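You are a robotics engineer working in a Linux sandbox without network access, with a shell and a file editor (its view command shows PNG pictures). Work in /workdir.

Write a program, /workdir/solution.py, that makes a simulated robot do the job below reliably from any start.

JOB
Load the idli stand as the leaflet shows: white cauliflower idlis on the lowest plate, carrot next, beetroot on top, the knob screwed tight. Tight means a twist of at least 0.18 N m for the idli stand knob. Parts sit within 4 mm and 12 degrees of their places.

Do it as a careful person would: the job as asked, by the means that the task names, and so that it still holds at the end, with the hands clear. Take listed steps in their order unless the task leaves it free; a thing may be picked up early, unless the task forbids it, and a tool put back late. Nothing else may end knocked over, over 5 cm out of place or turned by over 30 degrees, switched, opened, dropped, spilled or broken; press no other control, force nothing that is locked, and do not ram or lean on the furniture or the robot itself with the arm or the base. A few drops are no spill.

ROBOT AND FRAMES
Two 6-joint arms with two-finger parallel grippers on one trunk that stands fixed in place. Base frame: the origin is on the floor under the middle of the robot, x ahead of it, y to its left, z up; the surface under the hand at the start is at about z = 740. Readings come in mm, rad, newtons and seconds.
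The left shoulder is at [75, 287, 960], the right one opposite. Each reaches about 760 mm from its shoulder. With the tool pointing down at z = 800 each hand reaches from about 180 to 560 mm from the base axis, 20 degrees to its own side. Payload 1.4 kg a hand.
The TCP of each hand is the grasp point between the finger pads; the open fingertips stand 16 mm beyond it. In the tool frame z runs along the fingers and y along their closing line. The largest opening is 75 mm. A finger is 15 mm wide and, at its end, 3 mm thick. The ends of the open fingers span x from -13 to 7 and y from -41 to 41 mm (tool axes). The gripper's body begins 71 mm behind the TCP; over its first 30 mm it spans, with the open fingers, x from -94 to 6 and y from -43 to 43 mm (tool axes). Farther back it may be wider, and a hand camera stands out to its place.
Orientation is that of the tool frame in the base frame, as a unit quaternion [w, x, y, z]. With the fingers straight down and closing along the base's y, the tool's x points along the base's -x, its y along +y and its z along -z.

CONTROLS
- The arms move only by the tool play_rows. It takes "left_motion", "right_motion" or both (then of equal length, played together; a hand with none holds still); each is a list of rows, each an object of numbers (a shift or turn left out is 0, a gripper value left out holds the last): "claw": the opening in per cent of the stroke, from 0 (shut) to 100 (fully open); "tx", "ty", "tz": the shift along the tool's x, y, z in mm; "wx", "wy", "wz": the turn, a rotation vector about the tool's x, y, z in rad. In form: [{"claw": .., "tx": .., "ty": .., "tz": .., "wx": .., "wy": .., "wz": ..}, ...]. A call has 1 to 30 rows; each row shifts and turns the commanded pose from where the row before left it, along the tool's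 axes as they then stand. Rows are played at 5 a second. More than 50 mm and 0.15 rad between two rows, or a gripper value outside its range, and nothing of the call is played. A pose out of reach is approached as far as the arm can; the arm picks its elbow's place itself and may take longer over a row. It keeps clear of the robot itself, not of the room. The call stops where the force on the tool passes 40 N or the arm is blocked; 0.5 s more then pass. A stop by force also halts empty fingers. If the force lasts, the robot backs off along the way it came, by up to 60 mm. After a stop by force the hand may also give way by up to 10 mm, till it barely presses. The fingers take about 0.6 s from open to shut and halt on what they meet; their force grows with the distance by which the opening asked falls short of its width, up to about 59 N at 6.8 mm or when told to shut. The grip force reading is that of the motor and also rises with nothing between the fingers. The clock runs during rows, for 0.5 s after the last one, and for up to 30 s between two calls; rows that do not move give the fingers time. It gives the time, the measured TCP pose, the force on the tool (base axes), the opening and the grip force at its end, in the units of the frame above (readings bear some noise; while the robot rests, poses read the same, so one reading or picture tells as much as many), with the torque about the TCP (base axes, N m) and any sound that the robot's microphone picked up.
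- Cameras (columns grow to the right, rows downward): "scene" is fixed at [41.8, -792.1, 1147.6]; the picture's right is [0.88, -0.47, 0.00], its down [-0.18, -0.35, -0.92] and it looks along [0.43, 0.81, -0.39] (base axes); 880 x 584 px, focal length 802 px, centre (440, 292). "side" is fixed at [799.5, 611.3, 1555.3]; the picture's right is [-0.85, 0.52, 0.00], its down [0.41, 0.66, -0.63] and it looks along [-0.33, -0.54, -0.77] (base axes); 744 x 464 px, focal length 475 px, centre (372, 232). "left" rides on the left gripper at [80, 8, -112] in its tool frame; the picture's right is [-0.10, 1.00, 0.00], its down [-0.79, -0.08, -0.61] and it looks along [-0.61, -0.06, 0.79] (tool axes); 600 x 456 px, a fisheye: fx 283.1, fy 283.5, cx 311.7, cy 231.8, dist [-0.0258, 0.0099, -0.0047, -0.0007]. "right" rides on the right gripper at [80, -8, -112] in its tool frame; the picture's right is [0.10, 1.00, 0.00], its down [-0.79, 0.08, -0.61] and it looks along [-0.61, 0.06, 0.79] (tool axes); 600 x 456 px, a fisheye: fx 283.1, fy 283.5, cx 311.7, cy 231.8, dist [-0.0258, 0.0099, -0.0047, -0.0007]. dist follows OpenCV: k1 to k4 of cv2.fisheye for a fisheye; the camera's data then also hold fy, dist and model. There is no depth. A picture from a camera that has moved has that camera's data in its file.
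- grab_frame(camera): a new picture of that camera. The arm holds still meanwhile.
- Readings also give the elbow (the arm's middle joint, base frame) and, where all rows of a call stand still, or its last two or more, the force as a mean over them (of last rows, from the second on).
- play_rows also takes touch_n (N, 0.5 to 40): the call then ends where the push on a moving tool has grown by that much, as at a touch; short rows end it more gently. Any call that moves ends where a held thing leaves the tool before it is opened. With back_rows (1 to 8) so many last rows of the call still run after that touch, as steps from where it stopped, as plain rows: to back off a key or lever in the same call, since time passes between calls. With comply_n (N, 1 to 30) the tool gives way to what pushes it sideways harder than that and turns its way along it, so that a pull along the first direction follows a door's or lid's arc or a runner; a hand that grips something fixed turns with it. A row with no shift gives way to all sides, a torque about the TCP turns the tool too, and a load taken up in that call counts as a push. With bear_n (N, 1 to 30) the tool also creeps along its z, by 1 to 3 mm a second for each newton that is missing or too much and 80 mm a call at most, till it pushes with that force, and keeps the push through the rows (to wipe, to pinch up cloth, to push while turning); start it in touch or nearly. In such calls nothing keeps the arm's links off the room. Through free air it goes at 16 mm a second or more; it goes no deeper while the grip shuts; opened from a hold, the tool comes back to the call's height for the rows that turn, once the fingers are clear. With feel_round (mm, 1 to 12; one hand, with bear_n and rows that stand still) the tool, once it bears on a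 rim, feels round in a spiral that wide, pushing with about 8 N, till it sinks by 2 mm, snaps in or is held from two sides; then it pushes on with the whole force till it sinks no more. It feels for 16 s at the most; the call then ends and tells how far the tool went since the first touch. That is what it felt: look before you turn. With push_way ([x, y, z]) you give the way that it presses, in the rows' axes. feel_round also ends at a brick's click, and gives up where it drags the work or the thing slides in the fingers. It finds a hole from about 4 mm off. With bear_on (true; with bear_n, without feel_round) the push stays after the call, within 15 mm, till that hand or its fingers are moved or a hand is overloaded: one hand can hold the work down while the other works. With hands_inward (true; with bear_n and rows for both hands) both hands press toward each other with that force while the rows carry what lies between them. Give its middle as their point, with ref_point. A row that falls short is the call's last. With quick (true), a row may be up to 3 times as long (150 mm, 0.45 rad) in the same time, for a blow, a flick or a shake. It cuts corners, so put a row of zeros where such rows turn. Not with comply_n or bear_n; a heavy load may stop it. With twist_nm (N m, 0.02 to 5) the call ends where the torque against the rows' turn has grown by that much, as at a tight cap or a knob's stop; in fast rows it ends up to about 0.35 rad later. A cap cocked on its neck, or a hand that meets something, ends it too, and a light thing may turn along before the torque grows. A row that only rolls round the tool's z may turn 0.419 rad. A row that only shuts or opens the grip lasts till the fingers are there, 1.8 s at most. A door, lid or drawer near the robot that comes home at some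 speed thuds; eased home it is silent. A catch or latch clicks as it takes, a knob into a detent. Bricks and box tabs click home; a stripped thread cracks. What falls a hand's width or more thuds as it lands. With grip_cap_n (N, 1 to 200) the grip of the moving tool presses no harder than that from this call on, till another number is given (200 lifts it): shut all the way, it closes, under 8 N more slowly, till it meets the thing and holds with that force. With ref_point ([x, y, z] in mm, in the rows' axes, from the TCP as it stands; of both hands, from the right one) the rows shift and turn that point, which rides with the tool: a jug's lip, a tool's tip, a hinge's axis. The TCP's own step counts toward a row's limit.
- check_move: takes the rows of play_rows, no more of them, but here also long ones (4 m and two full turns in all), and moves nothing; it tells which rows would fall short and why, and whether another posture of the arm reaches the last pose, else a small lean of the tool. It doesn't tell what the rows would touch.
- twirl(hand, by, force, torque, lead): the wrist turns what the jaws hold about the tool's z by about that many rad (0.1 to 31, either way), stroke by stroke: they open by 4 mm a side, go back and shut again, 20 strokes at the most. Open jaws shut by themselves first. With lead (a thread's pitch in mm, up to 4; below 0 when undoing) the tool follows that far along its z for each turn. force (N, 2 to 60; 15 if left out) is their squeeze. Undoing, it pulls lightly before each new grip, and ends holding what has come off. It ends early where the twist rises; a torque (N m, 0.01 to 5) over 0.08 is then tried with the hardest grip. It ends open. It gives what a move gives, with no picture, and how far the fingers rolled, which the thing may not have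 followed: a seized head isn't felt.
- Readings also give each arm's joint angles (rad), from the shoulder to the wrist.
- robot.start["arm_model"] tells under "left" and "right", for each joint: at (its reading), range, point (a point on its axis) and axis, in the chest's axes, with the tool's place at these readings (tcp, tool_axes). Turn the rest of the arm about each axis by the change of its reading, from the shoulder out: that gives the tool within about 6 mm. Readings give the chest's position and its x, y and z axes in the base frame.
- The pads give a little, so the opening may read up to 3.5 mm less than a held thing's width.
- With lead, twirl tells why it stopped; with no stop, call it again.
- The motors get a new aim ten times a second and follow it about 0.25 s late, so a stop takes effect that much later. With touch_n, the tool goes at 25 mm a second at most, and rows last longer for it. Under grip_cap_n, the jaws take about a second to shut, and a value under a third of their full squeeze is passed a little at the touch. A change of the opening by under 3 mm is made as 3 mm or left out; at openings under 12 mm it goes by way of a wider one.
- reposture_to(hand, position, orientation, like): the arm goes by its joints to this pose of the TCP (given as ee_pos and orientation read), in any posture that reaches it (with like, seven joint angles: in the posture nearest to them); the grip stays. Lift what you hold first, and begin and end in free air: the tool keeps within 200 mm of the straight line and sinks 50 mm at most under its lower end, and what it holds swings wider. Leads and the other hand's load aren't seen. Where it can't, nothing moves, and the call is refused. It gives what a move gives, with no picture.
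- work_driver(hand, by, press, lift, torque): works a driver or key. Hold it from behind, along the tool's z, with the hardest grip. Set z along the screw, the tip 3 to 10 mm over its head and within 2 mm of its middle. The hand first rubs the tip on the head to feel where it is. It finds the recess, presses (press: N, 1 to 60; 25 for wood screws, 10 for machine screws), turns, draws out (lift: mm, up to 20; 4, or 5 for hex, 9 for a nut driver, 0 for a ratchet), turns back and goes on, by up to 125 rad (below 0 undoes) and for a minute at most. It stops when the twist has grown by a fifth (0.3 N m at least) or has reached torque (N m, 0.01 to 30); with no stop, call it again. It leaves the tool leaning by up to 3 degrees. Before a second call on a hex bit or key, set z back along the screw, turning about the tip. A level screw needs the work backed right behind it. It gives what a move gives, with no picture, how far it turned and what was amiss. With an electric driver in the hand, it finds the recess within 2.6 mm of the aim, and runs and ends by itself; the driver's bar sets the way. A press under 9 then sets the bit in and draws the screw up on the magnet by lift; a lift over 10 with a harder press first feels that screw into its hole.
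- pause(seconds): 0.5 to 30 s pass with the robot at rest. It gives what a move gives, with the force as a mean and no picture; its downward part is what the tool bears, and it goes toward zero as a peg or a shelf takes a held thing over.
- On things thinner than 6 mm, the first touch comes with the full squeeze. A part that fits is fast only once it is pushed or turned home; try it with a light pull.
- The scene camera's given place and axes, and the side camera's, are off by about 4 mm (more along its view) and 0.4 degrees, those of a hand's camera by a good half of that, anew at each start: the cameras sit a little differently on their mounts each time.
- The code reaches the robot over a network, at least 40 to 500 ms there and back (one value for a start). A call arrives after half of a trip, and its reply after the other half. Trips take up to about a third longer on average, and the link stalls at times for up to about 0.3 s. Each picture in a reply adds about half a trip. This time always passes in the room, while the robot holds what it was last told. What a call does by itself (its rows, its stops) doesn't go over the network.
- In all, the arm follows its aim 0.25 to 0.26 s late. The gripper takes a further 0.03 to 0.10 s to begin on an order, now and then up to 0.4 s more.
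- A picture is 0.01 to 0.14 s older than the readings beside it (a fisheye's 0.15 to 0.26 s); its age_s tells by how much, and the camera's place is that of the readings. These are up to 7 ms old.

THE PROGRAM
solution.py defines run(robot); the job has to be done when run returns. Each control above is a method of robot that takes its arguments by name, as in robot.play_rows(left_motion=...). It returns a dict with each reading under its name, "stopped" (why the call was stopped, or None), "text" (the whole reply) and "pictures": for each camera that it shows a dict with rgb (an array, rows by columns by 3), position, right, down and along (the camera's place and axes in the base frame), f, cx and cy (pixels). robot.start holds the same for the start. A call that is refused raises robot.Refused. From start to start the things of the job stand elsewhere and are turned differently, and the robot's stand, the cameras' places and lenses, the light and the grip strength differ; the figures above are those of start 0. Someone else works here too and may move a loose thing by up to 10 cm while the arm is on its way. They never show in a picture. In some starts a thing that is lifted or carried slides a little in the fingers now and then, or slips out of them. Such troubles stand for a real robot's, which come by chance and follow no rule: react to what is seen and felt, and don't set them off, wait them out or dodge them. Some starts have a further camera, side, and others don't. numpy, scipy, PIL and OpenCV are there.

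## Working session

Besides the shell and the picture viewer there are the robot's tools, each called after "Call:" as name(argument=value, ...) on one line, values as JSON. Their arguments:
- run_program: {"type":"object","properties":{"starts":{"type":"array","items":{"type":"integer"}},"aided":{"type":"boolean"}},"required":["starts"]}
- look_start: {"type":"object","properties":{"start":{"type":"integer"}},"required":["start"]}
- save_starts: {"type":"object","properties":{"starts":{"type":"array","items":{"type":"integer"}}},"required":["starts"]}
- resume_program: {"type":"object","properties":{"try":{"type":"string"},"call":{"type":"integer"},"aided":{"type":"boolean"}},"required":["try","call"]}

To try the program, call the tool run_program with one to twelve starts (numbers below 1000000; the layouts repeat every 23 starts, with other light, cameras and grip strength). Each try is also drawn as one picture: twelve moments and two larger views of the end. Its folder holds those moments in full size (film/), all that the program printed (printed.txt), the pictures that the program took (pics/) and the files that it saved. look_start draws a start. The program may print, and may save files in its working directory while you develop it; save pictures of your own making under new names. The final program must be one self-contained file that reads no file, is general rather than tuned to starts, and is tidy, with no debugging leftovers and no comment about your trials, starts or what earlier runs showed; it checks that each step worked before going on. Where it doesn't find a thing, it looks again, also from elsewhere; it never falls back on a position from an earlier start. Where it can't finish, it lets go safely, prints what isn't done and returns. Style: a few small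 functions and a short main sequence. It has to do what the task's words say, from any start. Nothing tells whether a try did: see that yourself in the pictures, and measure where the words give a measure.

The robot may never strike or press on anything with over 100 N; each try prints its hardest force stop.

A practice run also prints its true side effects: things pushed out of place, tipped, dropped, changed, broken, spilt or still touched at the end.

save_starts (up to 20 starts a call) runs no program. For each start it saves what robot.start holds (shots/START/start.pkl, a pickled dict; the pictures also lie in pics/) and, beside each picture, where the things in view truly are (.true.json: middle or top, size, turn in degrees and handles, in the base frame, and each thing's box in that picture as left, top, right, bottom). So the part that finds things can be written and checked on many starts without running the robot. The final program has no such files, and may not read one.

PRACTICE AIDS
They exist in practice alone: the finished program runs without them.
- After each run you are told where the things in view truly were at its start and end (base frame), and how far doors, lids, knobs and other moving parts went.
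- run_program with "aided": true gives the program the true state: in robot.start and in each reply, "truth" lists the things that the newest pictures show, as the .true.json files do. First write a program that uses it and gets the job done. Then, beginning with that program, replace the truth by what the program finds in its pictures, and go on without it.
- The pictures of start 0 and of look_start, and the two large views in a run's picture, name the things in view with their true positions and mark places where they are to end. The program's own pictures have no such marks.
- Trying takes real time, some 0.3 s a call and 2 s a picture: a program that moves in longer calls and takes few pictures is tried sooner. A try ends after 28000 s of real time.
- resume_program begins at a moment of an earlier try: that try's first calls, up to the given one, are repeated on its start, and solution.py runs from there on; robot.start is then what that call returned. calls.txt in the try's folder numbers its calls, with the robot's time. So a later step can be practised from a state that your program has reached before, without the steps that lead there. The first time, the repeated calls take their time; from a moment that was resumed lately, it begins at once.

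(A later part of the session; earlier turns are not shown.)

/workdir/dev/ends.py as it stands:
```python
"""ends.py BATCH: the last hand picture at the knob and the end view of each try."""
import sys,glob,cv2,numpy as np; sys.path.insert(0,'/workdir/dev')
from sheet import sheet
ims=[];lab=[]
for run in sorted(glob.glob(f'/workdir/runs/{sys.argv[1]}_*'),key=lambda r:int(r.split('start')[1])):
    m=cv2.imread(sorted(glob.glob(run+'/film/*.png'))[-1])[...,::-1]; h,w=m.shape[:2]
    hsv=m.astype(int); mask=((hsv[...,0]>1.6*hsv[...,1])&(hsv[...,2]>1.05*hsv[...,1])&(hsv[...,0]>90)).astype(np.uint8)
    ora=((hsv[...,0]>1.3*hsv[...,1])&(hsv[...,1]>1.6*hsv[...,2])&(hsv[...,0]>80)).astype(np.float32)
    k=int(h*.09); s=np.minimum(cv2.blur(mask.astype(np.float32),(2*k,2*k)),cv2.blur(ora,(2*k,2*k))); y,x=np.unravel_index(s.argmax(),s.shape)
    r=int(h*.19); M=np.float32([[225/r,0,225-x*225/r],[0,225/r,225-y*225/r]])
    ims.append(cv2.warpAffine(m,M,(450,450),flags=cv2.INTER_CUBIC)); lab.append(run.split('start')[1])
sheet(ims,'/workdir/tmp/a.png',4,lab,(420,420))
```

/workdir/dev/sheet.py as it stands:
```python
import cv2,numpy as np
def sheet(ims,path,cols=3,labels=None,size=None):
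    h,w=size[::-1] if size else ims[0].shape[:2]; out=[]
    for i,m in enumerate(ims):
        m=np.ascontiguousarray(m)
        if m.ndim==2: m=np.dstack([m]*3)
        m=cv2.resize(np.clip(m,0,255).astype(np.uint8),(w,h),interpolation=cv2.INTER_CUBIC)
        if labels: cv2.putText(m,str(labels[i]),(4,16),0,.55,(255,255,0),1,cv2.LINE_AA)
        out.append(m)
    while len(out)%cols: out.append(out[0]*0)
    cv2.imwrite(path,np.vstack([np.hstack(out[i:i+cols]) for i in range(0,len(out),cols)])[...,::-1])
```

Call:
run_program(starts=[114,115,116,117,118,119,120,121,122,123,127,131])

```text
start 114: the program ran to its end; ended at 1239 s after 711 calls; force stops 0; side effects: none; picture: runs/024_start114/film.png
truly, at the start (base frame, mm): idli stand foot middle [454.0, 3.0, 825.0], turned -109.0 degrees; spacer middle [320.0, 13.0, 748.0], turned -86.0 degrees; idli plate middle [325.0, 215.0, 754.0], turned -80.0 degrees; small cauliflower idli middle [413.0, -173.0, 757.0], turned -101.0 degrees; small cauliflower idli middle [486.0, -249.0, 757.0], turned 3.0 degrees; small cauliflower idli middle [483.0, -399.0, 757.0], turned -69.0 degrees; small cauliflower idli middle [558.0, -325.0, 757.0], turned 155.0 degrees; spacer middle [303.0, 63.0, 748.0], turned -170.0 degrees; idli plate middle [525.0, 215.0, 754.0], turned -57.0 degrees; small carrot idli middle [412.0, -248.0, 757.0], turned 156.0 degrees; small carrot idli middle [409.0, -398.0, 757.0], turned -158.0 degrees; small carrot idli middle [484.0, -324.0, 757.0], turned 100.0 degrees; small carrot idli middle [561.0, -175.0, 757.0], turned -42.0 degrees; spacer middle [324.0, -392.0, 748.0], turned 159.0 degrees; idli plate middle [420.0, 385.0, 754.0], turned -105.0 degrees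; small beetroot idli middle [410.0, -323.0, 757.0], turned 75.0 degrees
truly, at the end (base frame, mm): idli stand foot middle [316.0, -15.0, 825.0], turned -165.0 degrees; spacer middle [316.0, -14.0, 802.0], turned -122.0 degrees; idli plate middle [316.0, -16.0, 780.0], turned -76.0 degrees; small cauliflower idli middle [273.0, 10.0, 784.0], turned -36.0 degrees; small cauliflower idli middle [358.0, -40.0, 784.0], turned 18.0 degrees; small cauliflower idli middle [291.0, -57.0, 784.0], turned -123.0 degrees; small cauliflower idli middle [341.0, 26.0, 784.0], turned 131.0 degrees; spacer middle [316.0, -15.0, 846.0], turned 175.0 degrees; idli plate middle [317.0, -15.0, 824.0], turned 14.0 degrees; small carrot idli middle [275.0, 10.0, 828.0], turned 160.0 degrees; small carrot idli middle [342.0, 26.0, 828.0], turned 164.0 degrees; small carrot idli middle [359.0, -40.0, 828.0], turned 61.0 degrees; small carrot idli middle [292.0, -58.0, 828.0], turned -48.0 degrees; spacer middle [316.0, -16.0, 890.0], turned 174.0 degrees; idli plate middle [316.0, -16.0, 868.0], turned -162.0 degrees; small beetroot idli middle [339.0, 28.0, 872.0], turned 46.0 degrees

start 115: the program ran to its end; ended at 1400 s after 696 calls; force stops 0; side effects: none; picture: runs/024_start115/film.png
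truly, at the start (base frame, mm): idli stand foot middle [483.0, 14.0, 825.0], turned -86.0 degrees; spacer middle [238.0, -206.0, 748.0], turned -54.0 degrees; idli plate middle [329.0, 225.0, 754.0], turned -91.0 degrees; small cauliflower idli middle [339.0, -155.0, 757.0], turned -99.0 degrees; small cauliflower idli middle [415.0, -228.0, 757.0], turned 6.0 degrees; small cauliflower idli middle [419.0, -378.0, 757.0], turned -67.0 degrees; small cauliflower idli middle [491.0, -301.0, 757.0], turned 158.0 degrees; spacer middle [283.0, -27.0, 748.0], turned -108.0 degrees; idli plate middle [522.0, 231.0, 754.0], turned -56.0 degrees; small carrot idli middle [341.0, -230.0, 757.0], turned 158.0 degrees; small carrot idli middle [345.0, -380.0, 757.0], turned -156.0 degrees; small carrot idli middle [417.0, -303.0, 757.0], turned 102.0 degrees; small carrot idli middle [487.0, -151.0, 757.0], turned -39.0 degrees; spacer middle [355.0, -66.0, 748.0], turned 67.0 degrees; idli plate middle [420.0, 385.0, 754.0], turned -105.0 degrees; small beetroot idli middle [343.0, -305.0, 757.0], turned 78.0 degrees
truly, at the end (base frame, mm): idli stand foot middle [315.0, 23.0, 825.0], turned -79.0 degrees; spacer middle [315.0, 24.0, 846.0], turned -82.0 degrees; idli plate middle [315.0, 23.0, 780.0], turned -170.0 degrees; small cauliflower idli middle [275.0, 51.0, 784.0], turned -17.0 degrees; small cauliflower idli middle [343.0, 63.0, 784.0], turned 99.0 degrees; small cauliflower idli middle [355.0, -5.0, 784.0], turned -36.0 degrees; small cauliflower idli middle [287.0, -17.0, 784.0], turned 129.0 degrees; spacer middle [315.0, 23.0, 890.0], turned -117.0 degrees; idli plate middle [315.0, 23.0, 824.0], turned 8.0 degrees; small carrot idli middle [277.0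, 52.0, 828.0], turned 148.0 degrees; small carrot idli middle [344.0, 62.0, 828.0], turned 164.0 degrees; small carrot idli middle [285.0, -16.0, 828.0], turned 34.0 degrees; small carrot idli middle [355.0, -6.0, 828.0], turned -89.0 degrees; spacer middle [314.0, 24.0, 802.0], turned 50.0 degrees; idli plate middle [315.0, 23.0, 868.0], turned -168.0 degrees; small beetroot idli middle [342.0, 64.0, 872.0], turned 39.0 degrees
foot: the fingers did not close squarely on the foot

start 116: the program ran to its end; ended at 1100 s after 671 calls; force stops 0; side effects: none; picture: runs/024_start116/film.png
truly, at the start (base frame, mm): idli stand foot middle [488.0, 58.0, 825.0], turned -93.0 degrees; spacer middle [373.0, -19.0, 748.0], turned -69.0 degrees; idli plate middle [371.0, 264.0, 754.0], turned -84.0 degrees; small cauliflower idli middle [436.0, -142.0, 757.0], turned -100.0 degrees; small cauliflower idli middle [512.0, -216.0, 757.0], turned 5.0 degrees; small cauliflower idli middle [514.0, -366.0, 757.0], turned -67.0 degrees; small cauliflower idli middle [587.0, -290.0, 757.0], turned 157.0 degrees; spacer middle [630.0, 71.0, 748.0], turned 151.0 degrees; idli plate middle [570.0, 283.0, 754.0], turned -59.0 degrees; small carrot idli middle [438.0, -217.0, 757.0], turned 158.0 degrees; small carrot idli middle [440.0, -367.0, 757.0], turned -157.0 degrees; small carrot idli middle [513.0, -291.0, 757.0], turned 102.0 degrees; small carrot idli middle [584.0, -140.0, 757.0], turned -40.0 degrees; spacer middle [538.0, -43.0, 748.0], turned 154.0 degrees; idli plate middle [470.0, 435.0, 754.0], turned -105.0 degrees; small beetroot idli middle [439.0, -292.0, 757.0], turned 77.0 degrees
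truly, at the end (base frame, mm): idli stand foot middle [325.0, -23.0, 825.0], turned -136.0 degrees; spacer middle [325.0, -23.0, 802.0], turned 156.0 degrees; idli plate middle [325.0, -23.0, 780.0], turned -135.0 degrees; small cauliflower idli middle [276.0, -23.0, 784.0], turned -87.0 degrees; small cauliflower idli middle [373.0, -23.0, 784.0], turned 49.0 degrees; small cauliflower idli middle [325.0, 26.0, 784.0], turned 28.0 degrees; small cauliflower idli middle [325.0, -71.0, 784.0], turned -148.0 degrees; spacer middle [326.0, -22.0, 890.0], turned 134.0 degrees; idli plate middle [325.0, -23.0, 824.0], turned -138.0 degrees; small carrot idli middle [375.0, -26.0, 828.0], turned 103.0 degrees; small carrot idli middle [329.0, 26.0, 828.0], turned -171.0 degrees; small carrot idli middle [276.0, -21.0, 828.0], turned -177.0 degrees; small carrot idli middle [322.0, -71.0, 828.0], turned 10.0 degrees; spacer middle [325.0, -23.0, 846.0], turned 149.0 degrees; idli plate middle [325.0, -23.0, 868.0], turned -139.0 degrees; small beetroot idli middle [328.0, 26.0, 872.0], turned 71.0 degrees
foot: the fingers did not close squarely on the foot

start 117: the program ran to its end; ended at 1153 s after 674 calls; force stops 0; side effects: none; picture: runs/024_start117/film.png
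truly, at the start (base frame, mm): idli stand foot middle [458.0, -53.0, 825.0], turned -90.0 degrees; spacer middle [305.0, 288.0, 748.0], turned 6.0 degrees; idli plate middle [362.0, 137.0, 754.0], turned -80.0 degrees; small cauliflower idli middle [407.0, -245.0, 757.0], turned -100.0 degrees; small cauliflower idli middle [481.0, -319.0, 757.0], turned 5.0 degrees; small cauliflower idli middle [483.0, -469.0, 757.0], turned -67.0 degrees; small cauliflower idli middle [556.0, -394.0, 757.0], turned 157.0 degrees; spacer middle [626.0, -8.0, 748.0], turned 139.0 degrees; idli plate middle [578.0, 170.0, 754.0], turned -57.0 degrees; small carrot idli middle [407.0, -320.0, 757.0], turned 157.0 degrees; small carrot idli middle [409.0, -470.0, 757.0], turned -157.0 degrees; small carrot idli middle [482.0, -394.0, 757.0], turned 101.0 degrees; small carrot idli middle [555.0, -244.0, 757.0], turned -40.0 degrees; spacer middle [581.0, -68.0, 748.0], turned 68.0 degrees; idli plate middle [470.0, 335.0, 754.0], turned -105.0 degrees; small beetroot idli middle [408.0, -395.0, 757.0], turned 77.0 degrees
truly, at the end (base frame, mm): idli stand foot middle [324.0, -64.0, 825.0], turned -146.0 degrees; spacer middle [324.0, -63.0, 846.0], turned -2.0 degrees; idli plate middle [324.0, -64.0, 780.0], turned 125.0 degrees; small cauliflower idli middle [332.0, -16.0, 784.0], turned -109.0 degrees; small cauliflower idli middle [372.0, -72.0, 784.0], turned 27.0 degrees; small cauliflower idli middle [316.0, -112.0, 784.0], turned -100.0 degrees; small cauliflower idli middle [276.0, -55.0, 784.0], turned -158.0 degrees; spacer middle [324.0, -63.0, 890.0], turned -89.0 degrees; idli plate middle [325.0, -64.0, 824.0], turned 129.0 degrees; small carrot idli middle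 [330.0, -15.0, 828.0], turned 148.0 degrees; small carrot idli middle [319.0, -113.0, 828.0], turned -166.0 degrees; small carrot idli middle [276.0, -58.0, 828.0], turned -177.0 degrees; small carrot idli middle [373.0, -69.0, 828.0], turned -48.0 degrees; spacer middle [324.0, -63.0, 802.0], turned 52.0 degrees; idli plate middle [325.0, -64.0, 868.0], turned -143.0 degrees; small beetroot idli middle [331.0, -15.0, 872.0], turned 80.0 degrees
foot: the fingers did not close squarely on the foot
foot: the foot does not show where it was
foot: the fingers did not close squarely on the foot

start 118: the program ran to its end; ended at 1104 s after 685 calls; force stops 0; side effects: none; picture: runs/024_start118/film.png
truly, at the start (base frame, mm): idli stand foot middle [491.0, -45.0, 825.0], turned 175.0 degrees; spacer middle [348.0, 97.0, 748.0], turned -31.0 degrees; idli plate middle [332.0, 215.0, 754.0], turned -92.0 degrees; small cauliflower idli middle [344.0, -194.0, 757.0], turned -100.0 degrees; small cauliflower idli middle [418.0, -268.0, 757.0], turned 5.0 degrees; small cauliflower idli middle [418.0, -418.0, 757.0], turned -68.0 degrees; small cauliflower idli middle [492.0, -343.0, 757.0], turned 157.0 degrees; spacer middle [249.0, -33.0, 748.0], turned -169.0 degrees; idli plate middle [541.0, 152.0, 754.0], turned -11.0 degrees; small carrot idli middle [344.0, -269.0, 757.0], turned 157.0 degrees; small carrot idli middle [344.0, -419.0, 757.0], turned -157.0 degrees; small carrot idli middle [418.0, -343.0, 757.0], turned 101.0 degrees; small carrot idli middle [492.0, -193.0, 757.0], turned -41.0 degrees; spacer middle [322.0, -72.0, 748.0], turned 89.0 degrees; idli plate middle [420.0, 385.0, 754.0], turned -105.0 degrees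; small beetroot idli middle [344.0, -344.0, 757.0], turned 77.0 degrees
truly, at the end (base frame, mm): idli stand foot middle [304.0, -37.0, 825.0], turned -161.0 degrees; spacer middle [304.0, -37.0, 758.0], turned -72.0 degrees; idli plate middle [303.0, -37.0, 780.0], turned -160.0 degrees; small cauliflower idli middle [259.0, -16.0, 784.0], turned -29.0 degrees; small cauliflower idli middle [347.0, -58.0, 784.0], turned 23.0 degrees; small cauliflower idli middle [324.0, 8.0, 784.0], turned 81.0 degrees; small cauliflower idli middle [282.0, -81.0, 784.0], turned 138.0 degrees; spacer middle [303.0, -36.0, 890.0], turned 140.0 degrees; idli plate middle [304.0, -37.0, 824.0], turned -74.0 degrees; small carrot idli middle [261.0, -12.0, 828.0], turned 165.0 degrees; small carrot idli middle [346.0, -60.0, 828.0], turned 121.0 degrees; small carrot idli middle [328.0, 6.0, 828.0], turned 165.0 degrees; small carrot idli middle [280.0, -79.0, 828.0], turned -180.0 degrees; spacer middle [303.0, -37.0, 802.0], turned 42.0 degrees; idli plate middle [304.0, -37.0, 868.0], turned -158.0 degrees; small beetroot idli middle [323.0, 7.0, 872.0], turned 48.0 degrees
foot: the fingers did not close squarely on the foot

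start 119: the program ran to its end; ended at 1250 s after 729 calls; force stops 0; side effects: none; picture: runs/024_start119/film.png
truly, at the start (base frame, mm): idli stand foot middle [455.0, -12.0, 825.0], turned -75.0 degrees; spacer middle [342.0, -10.0, 748.0], turned 25.0 degrees; idli plate middle [431.0, 212.0, 754.0], turned -87.0 degrees; small cauliflower idli middle [416.0, -177.0, 757.0], turned -105.0 degrees; small cauliflower idli middle [485.0, -257.0, 757.0], turned 0.0 degrees; small cauliflower idli middle [474.0, -407.0, 757.0], turned -72.0 degrees; small cauliflower idli middle [553.0, -337.0, 757.0], turned 152.0 degrees; spacer middle [626.0, 82.0, 748.0], turned -154.0 degrees; idli plate middle [629.0, 241.0, 754.0], turned -50.0 degrees; small carrot idli middle [411.0, -252.0, 757.0], turned 153.0 degrees; small carrot idli middle [400.0, -401.0, 757.0], turned -162.0 degrees; small carrot idli middle [479.0, -332.0, 757.0], turned 97.0 degrees; small carrot idli middle [564.0, -187.0, 757.0], turned -45.0 degrees; spacer middle [580.0, 61.0, 748.0], turned 142.0 degrees; idli plate middle [520.0, 385.0, 754.0], turned -105.0 degrees; small beetroot idli middle [405.0, -326.0, 757.0], turned 72.0 degrees
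truly, at the end (base frame, mm): idli stand foot middle [367.0, 47.0, 825.0], turned -167.0 degrees; spacer middle [366.0, 47.0, 802.0], turned -7.0 degrees; idli plate middle [367.0, 47.0, 780.0], turned 11.0 degrees; small cauliflower idli middle [407.0, 21.0, 784.0], turned -152.0 degrees; small cauliflower idli middle [394.0, 88.0, 784.0], turned -7.0 degrees; small cauliflower idli middle [340.0, 6.0, 784.0], turned -129.0 degrees; small cauliflower idli middle [326.0, 74.0, 784.0], turned -176.0 degrees; spacer middle [366.0, 47.0, 890.0], turned 148.0 degrees; idli plate middle [367.0, 47.0, 824.0], turned 14.0 degrees; small carrot idli middle [408.0, 21.0, 828.0], turned 67.0 degrees; small carrot idli middle [393.0, 88.0, 828.0], turned 172.0 degrees; small carrot idli middle [342.0, 5.0, 828.0], turned 80.0 degrees; small carrot idli middle [326.0, 72.0, 828.0], turned -100.0 degrees; spacer middle [367.0, 46.0, 758.0], turned 95.0 degrees; idli plate middle [367.0, 47.0, 868.0], turned 15.0 degrees; small beetroot idli middle [409.0, 22.0, 872.0], turned 38.0 degrees
foot: the fingers did not close squarely on the foot
carrot: the idli does not show where it was

start 120: the program ran to its end; ended at 1147 s after 669 calls; force stops 0; side effects: none; picture: runs/024_start120/film.png
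truly, at the start (base frame, mm): idli stand foot middle [548.0, -13.0, 825.0], turned -142.0 degrees; spacer middle [347.0, -12.0, 748.0], turned 1.0 degrees; idli plate middle [425.0, 215.0, 754.0], turned -80.0 degrees; small cauliflower idli middle [431.0, -167.0, 757.0], turned -101.0 degrees; small cauliflower idli middle [505.0, -242.0, 757.0], turned 4.0 degrees; small cauliflower idli middle [505.0, -392.0, 757.0], turned -68.0 degrees; small cauliflower idli middle [579.0, -317.0, 757.0], turned 156.0 degrees; spacer middle [417.0, -41.0, 748.0], turned -108.0 degrees; idli plate middle [615.0, 215.0, 754.0], turned -55.0 degrees; small carrot idli middle [431.0, -242.0, 757.0], turned 157.0 degrees; small carrot idli middle [431.0, -392.0, 757.0], turned -158.0 degrees; small carrot idli middle [505.0, -317.0, 757.0], turned 101.0 degrees; small carrot idli middle [579.0, -167.0, 757.0], turned -41.0 degrees; spacer middle [323.0, -254.0, 748.0], turned -132.0 degrees; idli plate middle [520.0, 385.0, 754.0], turned -105.0 degrees; small beetroot idli middle [431.0, -317.0, 757.0], turned 76.0 degrees
truly, at the end (base frame, mm): idli stand foot middle [368.0, -45.0, 825.0], turned 179.0 degrees; spacer middle [367.0, -45.0, 802.0], turned -70.0 degrees; idli plate middle [368.0, -45.0, 780.0], turned -178.0 degrees; small cauliflower idli middle [401.0, -9.0, 784.0], turned -133.0 degrees; small cauliflower idli middle [403.0, -78.0, 784.0], turned -4.0 degrees; small cauliflower idli middle [332.0, -11.0, 784.0], turned 62.0 degrees; small cauliflower idli middle [335.0, -81.0, 784.0], turned 168.0 degrees; spacer middle [368.0, -45.0, 890.0], turned -148.0 degrees; idli plate middle [368.0, -45.0, 824.0], turned 92.0 degrees; small carrot idli middle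 [403.0, -78.0, 828.0], turned 67.0 degrees; small carrot idli middle [401.0, -9.0, 828.0], turned 153.0 degrees; small carrot idli middle [334.0, -81.0, 828.0], turned 31.0 degrees; small carrot idli middle [332.0, -11.0, 828.0], turned -101.0 degrees; spacer middle [368.0, -44.0, 846.0], turned -161.0 degrees; idli plate middle [368.0, -45.0, 868.0], turned -176.0 degrees; small beetroot idli middle [404.0, -77.0, 872.0], turned 37.0 degrees

start 121: the program ran to its end; ended at 1148 s after 725 calls; force stops 0; side effects: none; picture: runs/024_start121/film.png
truly, at the start (base frame, mm): idli stand foot middle [493.0, 94.0, 825.0], turned -93.0 degrees; spacer middle [317.0, 189.0, 748.0], turned 153.0 degrees; idli plate middle [378.0, 315.0, 754.0], turned -88.0 degrees; small cauliflower idli middle [416.0, -95.0, 757.0], turned -85.0 degrees; small cauliflower idli middle [508.0, -147.0, 757.0], turned 20.0 degrees; small cauliflower idli middle [548.0, -292.0, 757.0], turned -52.0 degrees; small cauliflower idli middle [599.0, -199.0, 757.0], turned 172.0 degrees; spacer middle [396.0, 51.0, 748.0], turned -143.0 degrees; idli plate middle [565.0, 313.0, 754.0], turned -59.0 degrees; small carrot idli middle [437.0, -167.0, 757.0], turned 173.0 degrees; small carrot idli middle [477.0, -312.0, 757.0], turned -142.0 degrees; small carrot idli middle [528.0, -219.0, 757.0], turned 117.0 degrees; small carrot idli middle [559.0, -55.0, 757.0], turned -25.0 degrees; spacer middle [376.0, 158.0, 748.0], turned -117.0 degrees; idli plate middle [470.0, 485.0, 754.0], turned -105.0 degrees; small beetroot idli middle [457.0, -239.0, 757.0], turned 92.0 degrees
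truly, at the end (base frame, mm): idli stand foot middle [313.0, 30.0, 825.0], turned -167.0 degrees; spacer middle [314.0, 30.0, 802.0], turned 116.0 degrees; idli plate middle [313.0, 30.0, 780.0], turned -168.0 degrees; small cauliflower idli middle [340.0, 71.0, 784.0], turned 177.0 degrees; small cauliflower idli middle [355.0, 2.0, 784.0], turned -40.0 degrees; small cauliflower idli middle [272.0, 57.0, 784.0], turned 70.0 degrees; small cauliflower idli middle [286.0, -11.0, 784.0], turned 174.0 degrees; spacer middle [314.0, 29.0, 890.0], turned 176.0 degrees; idli plate middle [313.0, 29.0, 824.0], turned 14.0 degrees; small carrot idli middle [338.0, 71.0, 828.0], turned 134.0 degrees; small carrot idli middle [272.0, 54.0, 828.0], turned -150.0 degrees; small carrot idli middle [355.0, 3.0, 828.0], turned 80.0 degrees; small carrot idli middle [287.0, -12.0, 828.0], turned -60.0 degrees; spacer middle [314.0, 30.0, 758.0], turned -126.0 degrees; idli plate middle [313.0, 30.0, 868.0], turned -74.0 degrees; small beetroot idli middle [338.0, 72.0, 872.0], turned 53.0 degrees
foot: the fingers did not close squarely on the foot
foot: the foot does not show where it was
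foot: the fingers did not close squarely on the foot

start 122: the program ran to its end; ended at 1329 s after 683 calls; force stops 0; side effects: none; picture: runs/024_start122/film.png
truly, at the start (base frame, mm): idli stand foot middle [493.0, -74.0, 825.0], turned -88.0 degrees; spacer middle [594.0, -53.0, 748.0], turned -67.0 degrees; idli plate middle [368.0, 168.0, 754.0], turned -84.0 degrees; small cauliflower idli middle [338.0, -217.0, 757.0], turned -102.0 degrees; small cauliflower idli middle [411.0, -293.0, 757.0], turned 3.0 degrees; small cauliflower idli middle [408.0, -443.0, 757.0], turned -69.0 degrees; small cauliflower idli middle [483.0, -369.0, 757.0], turned 155.0 degrees; spacer middle [325.0, 41.0, 748.0], turned -39.0 degrees; idli plate middle [578.0, 134.0, 754.0], turned 5.0 degrees; small carrot idli middle [337.0, -292.0, 757.0], turned 156.0 degrees; small carrot idli middle [334.0, -442.0, 757.0], turned -159.0 degrees; small carrot idli middle [409.0, -368.0, 757.0], turned 100.0 degrees; small carrot idli middle [486.0, -219.0, 757.0], turned -42.0 degrees; spacer middle [380.0, 17.0, 748.0], turned -15.0 degrees; idli plate middle [470.0, 335.0, 754.0], turned -105.0 degrees; small beetroot idli middle [335.0, -367.0, 757.0], turned 75.0 degrees
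truly, at the end (base frame, mm): idli stand foot middle [319.0, -35.0, 825.0], turned -172.0 degrees; spacer middle [319.0, -34.0, 890.0], turned 121.0 degrees; idli plate middle [319.0, -35.0, 780.0], turned -84.0 degrees; small cauliflower idli middle [350.0, 3.0, 784.0], turned -127.0 degrees; small cauliflower idli middle [358.0, -66.0, 784.0], turned -1.0 degrees; small cauliflower idli middle [281.0, -3.0, 784.0], turned 46.0 degrees; small cauliflower idli middle [289.0, -73.0, 784.0], turned 121.0 degrees; spacer middle [319.0, -35.0, 802.0], turned -83.0 degrees; idli plate middle [319.0, -35.0, 824.0], turned -84.0 degrees; small carrot idli middle [357.0, -66.0, 828.0], turned 72.0 degrees; small carrot idli middle [349.0, 3.0, 828.0], turned 157.0 degrees; small carrot idli middle [281.0, -5.0, 828.0], turned 156.0 degrees; small carrot idli middle [289.0, -73.0, 828.0], turned 173.0 degrees; spacer middle [319.0, -35.0, 846.0], turned -60.0 degrees; idli plate middle [319.0, -34.0, 868.0], turned -174.0 degrees; small beetroot idli middle [356.0, -66.0, 872.0], turned 32.0 degrees
foot: the fingers did not close squarely on the foot

start 123: the program ran to its end; ended at 1204 s after 760 calls; force stops 0; side effects: none; picture: runs/024_start123/film.png
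truly, at the start (base frame, mm): idli stand foot middle [484.0, 29.0, 825.0], turned -99.0 degrees; spacer middle [285.0, -64.0, 748.0], turned -164.0 degrees; idli plate middle [375.0, 265.0, 754.0], turned -80.0 degrees; small cauliflower idli middle [400.0, -134.0, 757.0], turned -98.0 degrees; small cauliflower idli middle [478.0, -206.0, 757.0], turned 7.0 degrees; small cauliflower idli middle [485.0, -355.0, 757.0], turned -65.0 degrees; small cauliflower idli middle [555.0, -277.0, 757.0], turned 159.0 degrees; spacer middle [364.0, 70.0, 748.0], turned 165.0 degrees; idli plate middle [595.0, 252.0, 754.0], turned -52.0 degrees; small carrot idli middle [404.0, -209.0, 757.0], turned 160.0 degrees; small carrot idli middle [411.0, -359.0, 757.0], turned -155.0 degrees; small carrot idli middle [481.0, -280.0, 757.0], turned 103.0 degrees; small carrot idli middle [548.0, -127.0, 757.0], turned -38.0 degrees; spacer middle [313.0, 102.0, 748.0], turned -44.0 degrees; idli plate middle [470.0, 435.0, 754.0], turned -105.0 degrees; small beetroot idli middle [407.0, -284.0, 757.0], turned 79.0 degrees
truly, at the end (base frame, mm): idli stand foot middle [320.0, 71.0, 825.0], turned -132.0 degrees; spacer middle [320.0, 72.0, 758.0], turned -135.0 degrees; idli plate middle [320.0, 71.0, 780.0], turned -134.0 degrees; small cauliflower idli middle [368.0, 72.0, 784.0], turned -78.0 degrees; small cauliflower idli middle [271.0, 70.0, 784.0], turned 149.0 degrees; small cauliflower idli middle [319.0, 120.0, 784.0], turned -46.0 degrees; small cauliflower idli middle [321.0, 22.0, 784.0], turned -164.0 degrees; spacer middle [320.0, 71.0, 890.0], turned 157.0 degrees; idli plate middle [320.0, 71.0, 824.0], turned 134.0 degrees; small carrot idli middle [320.0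, 121.0, 828.0], turned 151.0 degrees; small carrot idli middle [369.0, 71.0, 828.0], turned 151.0 degrees; small carrot idli middle [271.0, 72.0, 828.0], turned -137.0 degrees; small carrot idli middle [319.0, 23.0, 828.0], turned -17.0 degrees; spacer middle [320.0, 71.0, 802.0], turned -59.0 degrees; idli plate middle [320.0, 71.0, 868.0], turned -134.0 degrees; small beetroot idli middle [318.0, 120.0, 872.0], turned 76.0 degrees
foot: the fingers did not close squarely on the foot

start 127: the program ran to its end; ended at 1304 s after 703 calls; force stops 0; side effects: none; picture: runs/024_start127/film.png
truly, at the start (base frame, mm): idli stand foot middle [541.0, -94.0, 825.0], turned 24.0 degrees; spacer middle [409.0, -57.0, 748.0], turned -133.0 degrees; idli plate middle [319.0, 103.0, 754.0], turned -74.0 degrees; small cauliflower idli middle [373.0, -281.0, 757.0], turned -97.0 degrees; small cauliflower idli middle [452.0, -352.0, 757.0], turned 8.0 degrees; small cauliflower idli middle [461.0, -501.0, 757.0], turned -65.0 degrees; small cauliflower idli middle [530.0, -422.0, 757.0], turned 160.0 degrees; spacer middle [406.0, -159.0, 748.0], turned -92.0 degrees; idli plate middle [519.0, 118.0, 754.0], turned -62.0 degrees; small carrot idli middle [378.0, -356.0, 757.0], turned 160.0 degrees; small carrot idli middle [387.0, -506.0, 757.0], turned -154.0 degrees; small carrot idli middle [456.0, -427.0, 757.0], turned 104.0 degrees; small carrot idli middle [521.0, -272.0, 757.0], turned -37.0 degrees; spacer middle [306.0, -119.0, 748.0], turned 172.0 degrees; idli plate middle [420.0, 285.0, 754.0], turned -105.0 degrees; small beetroot idli middle [382.0, -431.0, 757.0], turned 80.0 degrees
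truly, at the end (base frame, mm): idli stand foot middle [313.0, -76.0, 825.0], turned 1.0 degrees; spacer middle [313.0, -75.0, 890.0], turned -101.0 degrees; idli plate middle [313.0, -76.0, 780.0], turned -89.0 degrees; small cauliflower idli middle [277.0, -42.0, 784.0], turned -46.0 degrees; small cauliflower idli middle [348.0, -109.0, 784.0], turned 48.0 degrees; small cauliflower idli middle [346.0, -40.0, 784.0], turned 56.0 degrees; small cauliflower idli middle [279.0, -110.0, 784.0], turned 11.0 degrees; spacer middle [313.0, -76.0, 846.0], turned -138.0 degrees; idli plate middle [313.0, -76.0, 824.0], turned 1.0 degrees; small carrot idli middle [278.0, -42.0, 828.0], turned 169.0 degrees; small carrot idli middle [347.0, -110.0, 828.0], turned -155.0 degrees; small carrot idli middle [346.0, -41.0, 828.0], turned 165.0 degrees; small carrot idli middle [278.0, -110.0, 828.0], turned -167.0 degrees; spacer middle [313.0, -76.0, 758.0], turned 76.0 degrees; idli plate middle [313.0, -76.0, 868.0], turned 91.0 degrees; small beetroot idli middle [347.0, -41.0, 872.0], turned 48.0 degrees

start 131: the program ran to its end; ended at 1107 s after 682 calls; force stops 0; side effects: none; picture: runs/024_start131/film.png
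truly, at the start (base frame, mm): idli stand foot middle [461.0, 68.0, 825.0], turned -87.0 degrees; spacer middle [250.0, 4.0, 748.0], turned 127.0 degrees; idli plate middle [322.0, 314.0, 754.0], turned -87.0 degrees; small cauliflower idli middle [356.0, -88.0, 757.0], turned -106.0 degrees; small cauliflower idli middle [423.0, -169.0, 757.0], turned -1.0 degrees; small cauliflower idli middle [409.0, -318.0, 757.0], turned -73.0 degrees; small cauliflower idli middle [490.0, -250.0, 757.0], turned 151.0 degrees; spacer middle [351.0, 74.0, 748.0], turned -13.0 degrees; idli plate middle [521.0, 254.0, 754.0], turned -68.0 degrees; small carrot idli middle [349.0, -162.0, 757.0], turned 152.0 degrees; small carrot idli middle [336.0, -312.0, 757.0], turned -163.0 degrees; small carrot idli middle [416.0, -244.0, 757.0], turned 96.0 degrees; small carrot idli middle [504.0, -101.0, 757.0], turned -46.0 degrees; spacer middle [298.0, 189.0, 748.0], turned 104.0 degrees; idli plate middle [420.0, 485.0, 754.0], turned -105.0 degrees; small beetroot idli middle [343.0, -237.0, 757.0], turned 71.0 degrees
truly, at the end (base frame, mm): idli stand foot middle [315.0, 81.0, 825.0], turned -72.0 degrees; spacer middle [315.0, 82.0, 846.0], turned 59.0 degrees; idli plate middle [315.0, 81.0, 780.0], turned 16.0 degrees; small cauliflower idli middle [339.0, 124.0, 784.0], turned -118.0 degrees; small cauliflower idli middle [272.0, 104.0, 784.0], turned 76.0 degrees; small cauliflower idli middle [358.0, 57.0, 784.0], turned -116.0 degrees; small cauliflower idli middle [291.0, 39.0, 784.0], turned 126.0 degrees; spacer middle [314.0, 82.0, 802.0], turned -96.0 degrees; idli plate middle [315.0, 81.0, 824.0], turned -162.0 degrees; small carrot idli middle [337.0,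 125.0, 828.0], turned 109.0 degrees; small carrot idli middle [272.0, 103.0, 828.0], turned 124.0 degrees; small carrot idli middle [358.0, 59.0, 828.0], turned 53.0 degrees; small carrot idli middle [293.0, 38.0, 828.0], turned -75.0 degrees; spacer middle [314.0, 82.0, 890.0], turned 42.0 degrees; idli plate middle [315.0, 82.0, 868.0], turned -72.0 degrees; small beetroot idli middle [337.0, 125.0, 872.0], turned 29.0 degrees
foot: the fingers did not close squarely on the foot
```

```bash
cd /workdir && python3 dev/ends.py 024; ls runs/024_start114; tail -8 runs/024_start114/calls.txt | cut -c1-260; ls runs/024_start114/pics | tail -4; cat runs/024_start114/pics/$(ls runs/024_start114/pics | grep json | tail -1) | cut -c1-600
```

```text
calls.txt
film
film.png
pics
printed.txt
solution.py
704 1227.9 s grab_frame
705 1229.7 s play_rows
706 1229.9 s grab_frame
707 1231.7 s play_rows
708 1232.8 s play_rows
709 1234.3 s play_rows
710 1237.9 s play_rows
711 1238.8 s reposture_to
763_left.json
763_left.png
765_left.json
765_left.png
{"position": [258.2, 39.7, 1044.8], "right": [0.6658, 0.7453, -0.0369], "down": [0.606, -0.5113, 0.6093], "along": [0.4352, -0.4281, -0.792], "f": 283.1, "cx": 311.7, "cy": 231.8, "fy": 283.5, "dist": [-0.0258, 0.0099, -0.0047, -0.0007], "model": "fisheye", "age_s": 0.157}
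```

View /workdir/tmp/a.png

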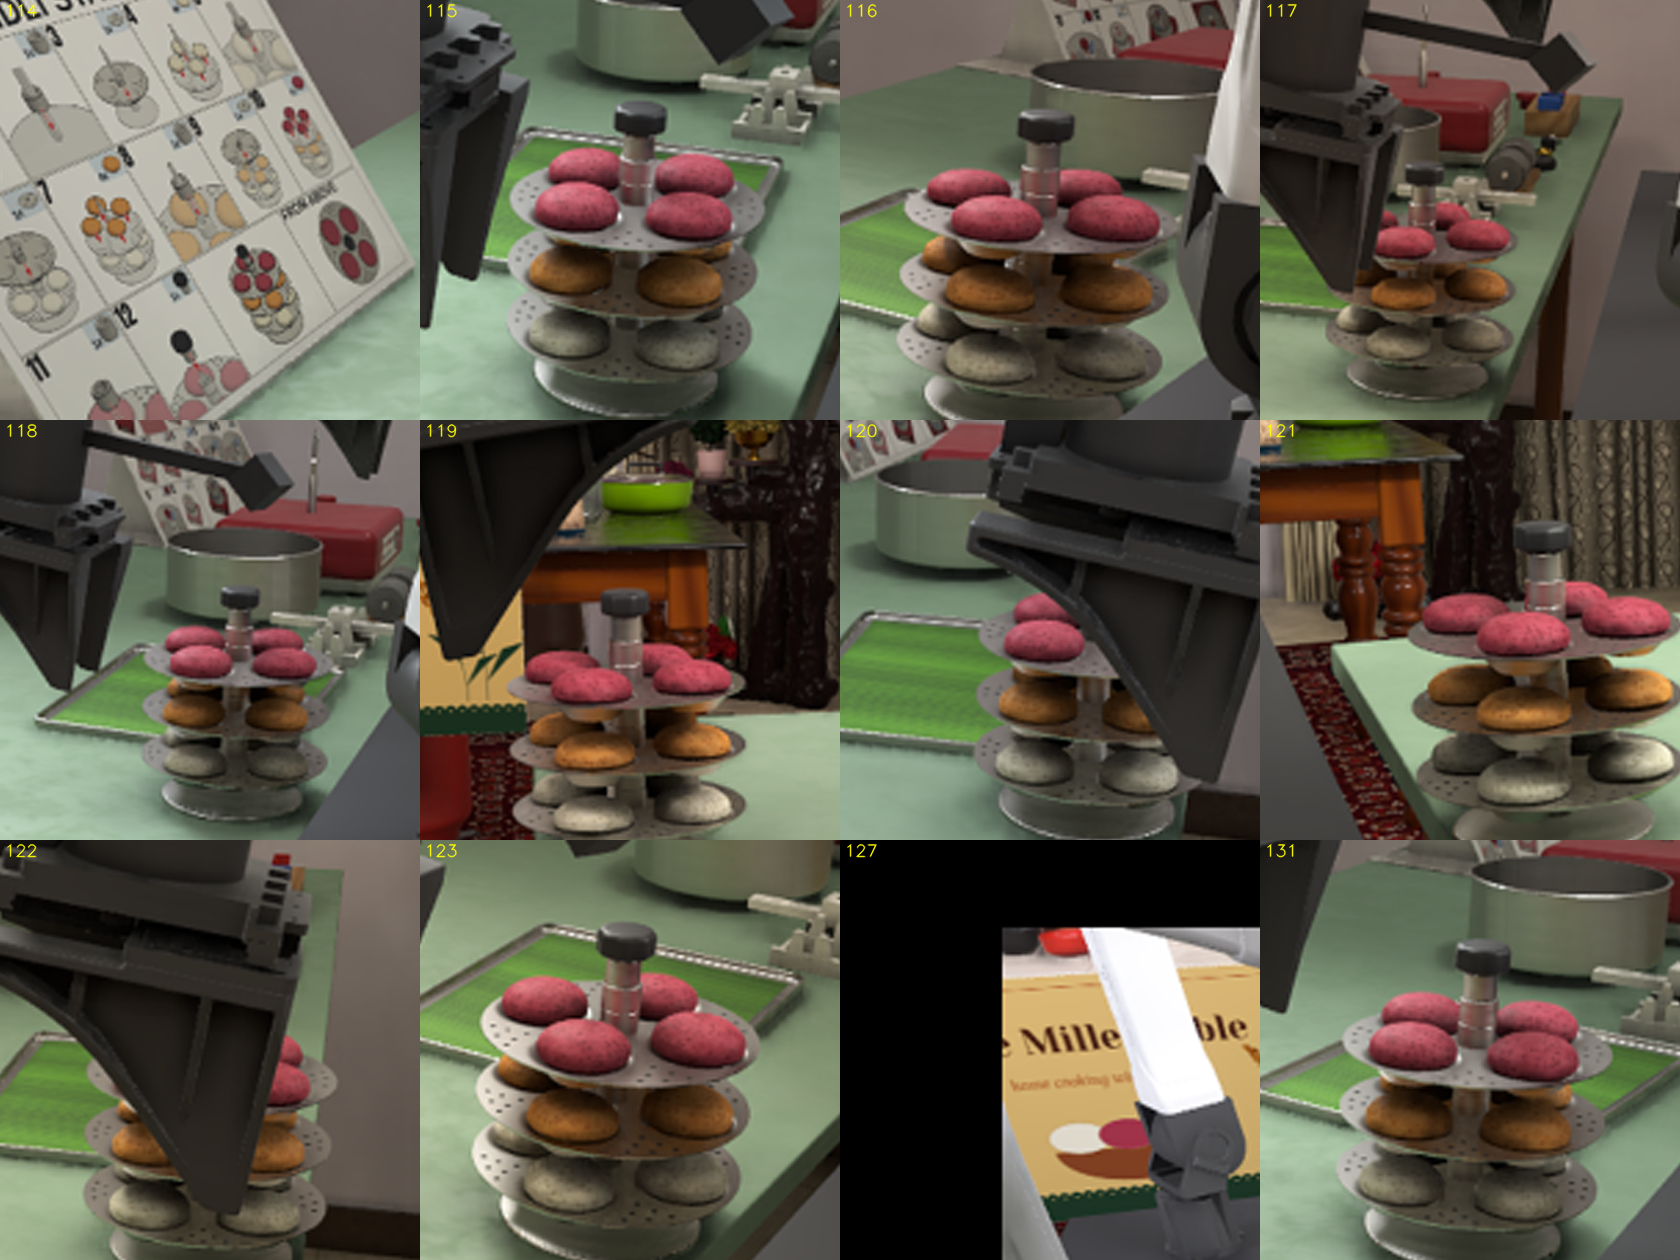

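```bash
cd /workdir && python3 - <<'E'
import glob,cv2,numpy as np
rows=[]
for n in (114,120,122,127):
    r=f'runs/024_start{n}'; f=cv2.imread(r+'/film.png'); end=f[600:1000]
    last=cv2.imread(sorted(glob.glob(r+'/pics/*.png'),key=lambda p:int(p.split('/')[-1].split('_')[0]))[-1]); last=cv2.resize(last,(526,400))
    m=np.hstack([end,last]); cv2.putText(m,str(n),(5,25),0,.9,(0,255,255),2); rows.append(m)
cv2.imwrite('tmp/a.png',np.vstack(rows))
E
cmp solution.py tmp/final_v8.py && cmp solution.py runs/024_start114/solution.py && echo same
```

```text
same
```

View /workdir/tmp/a.png

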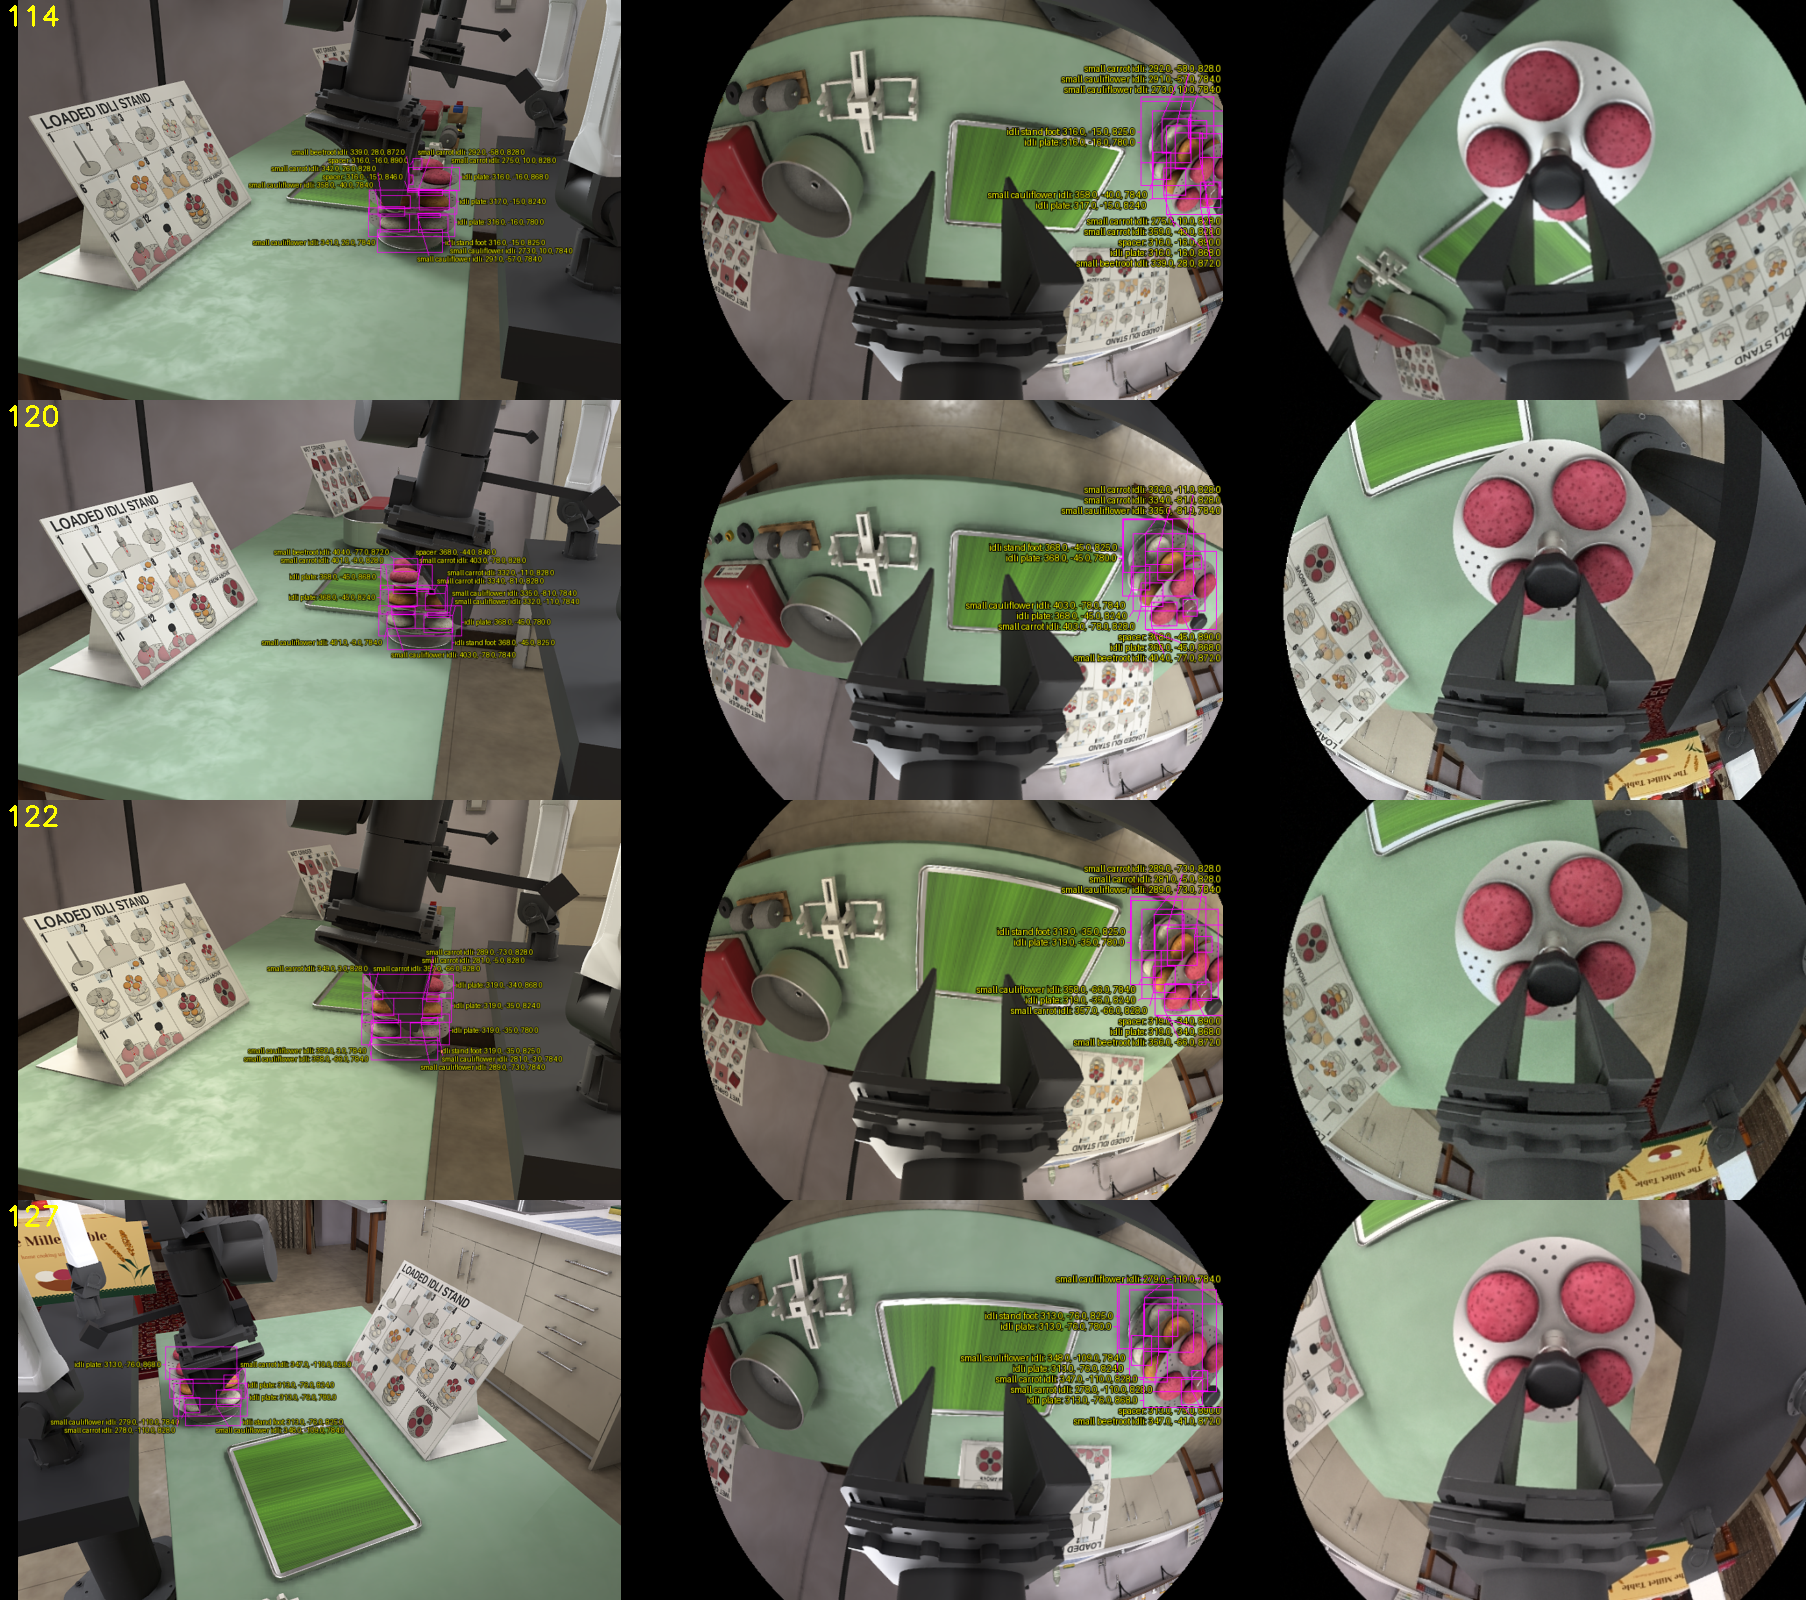

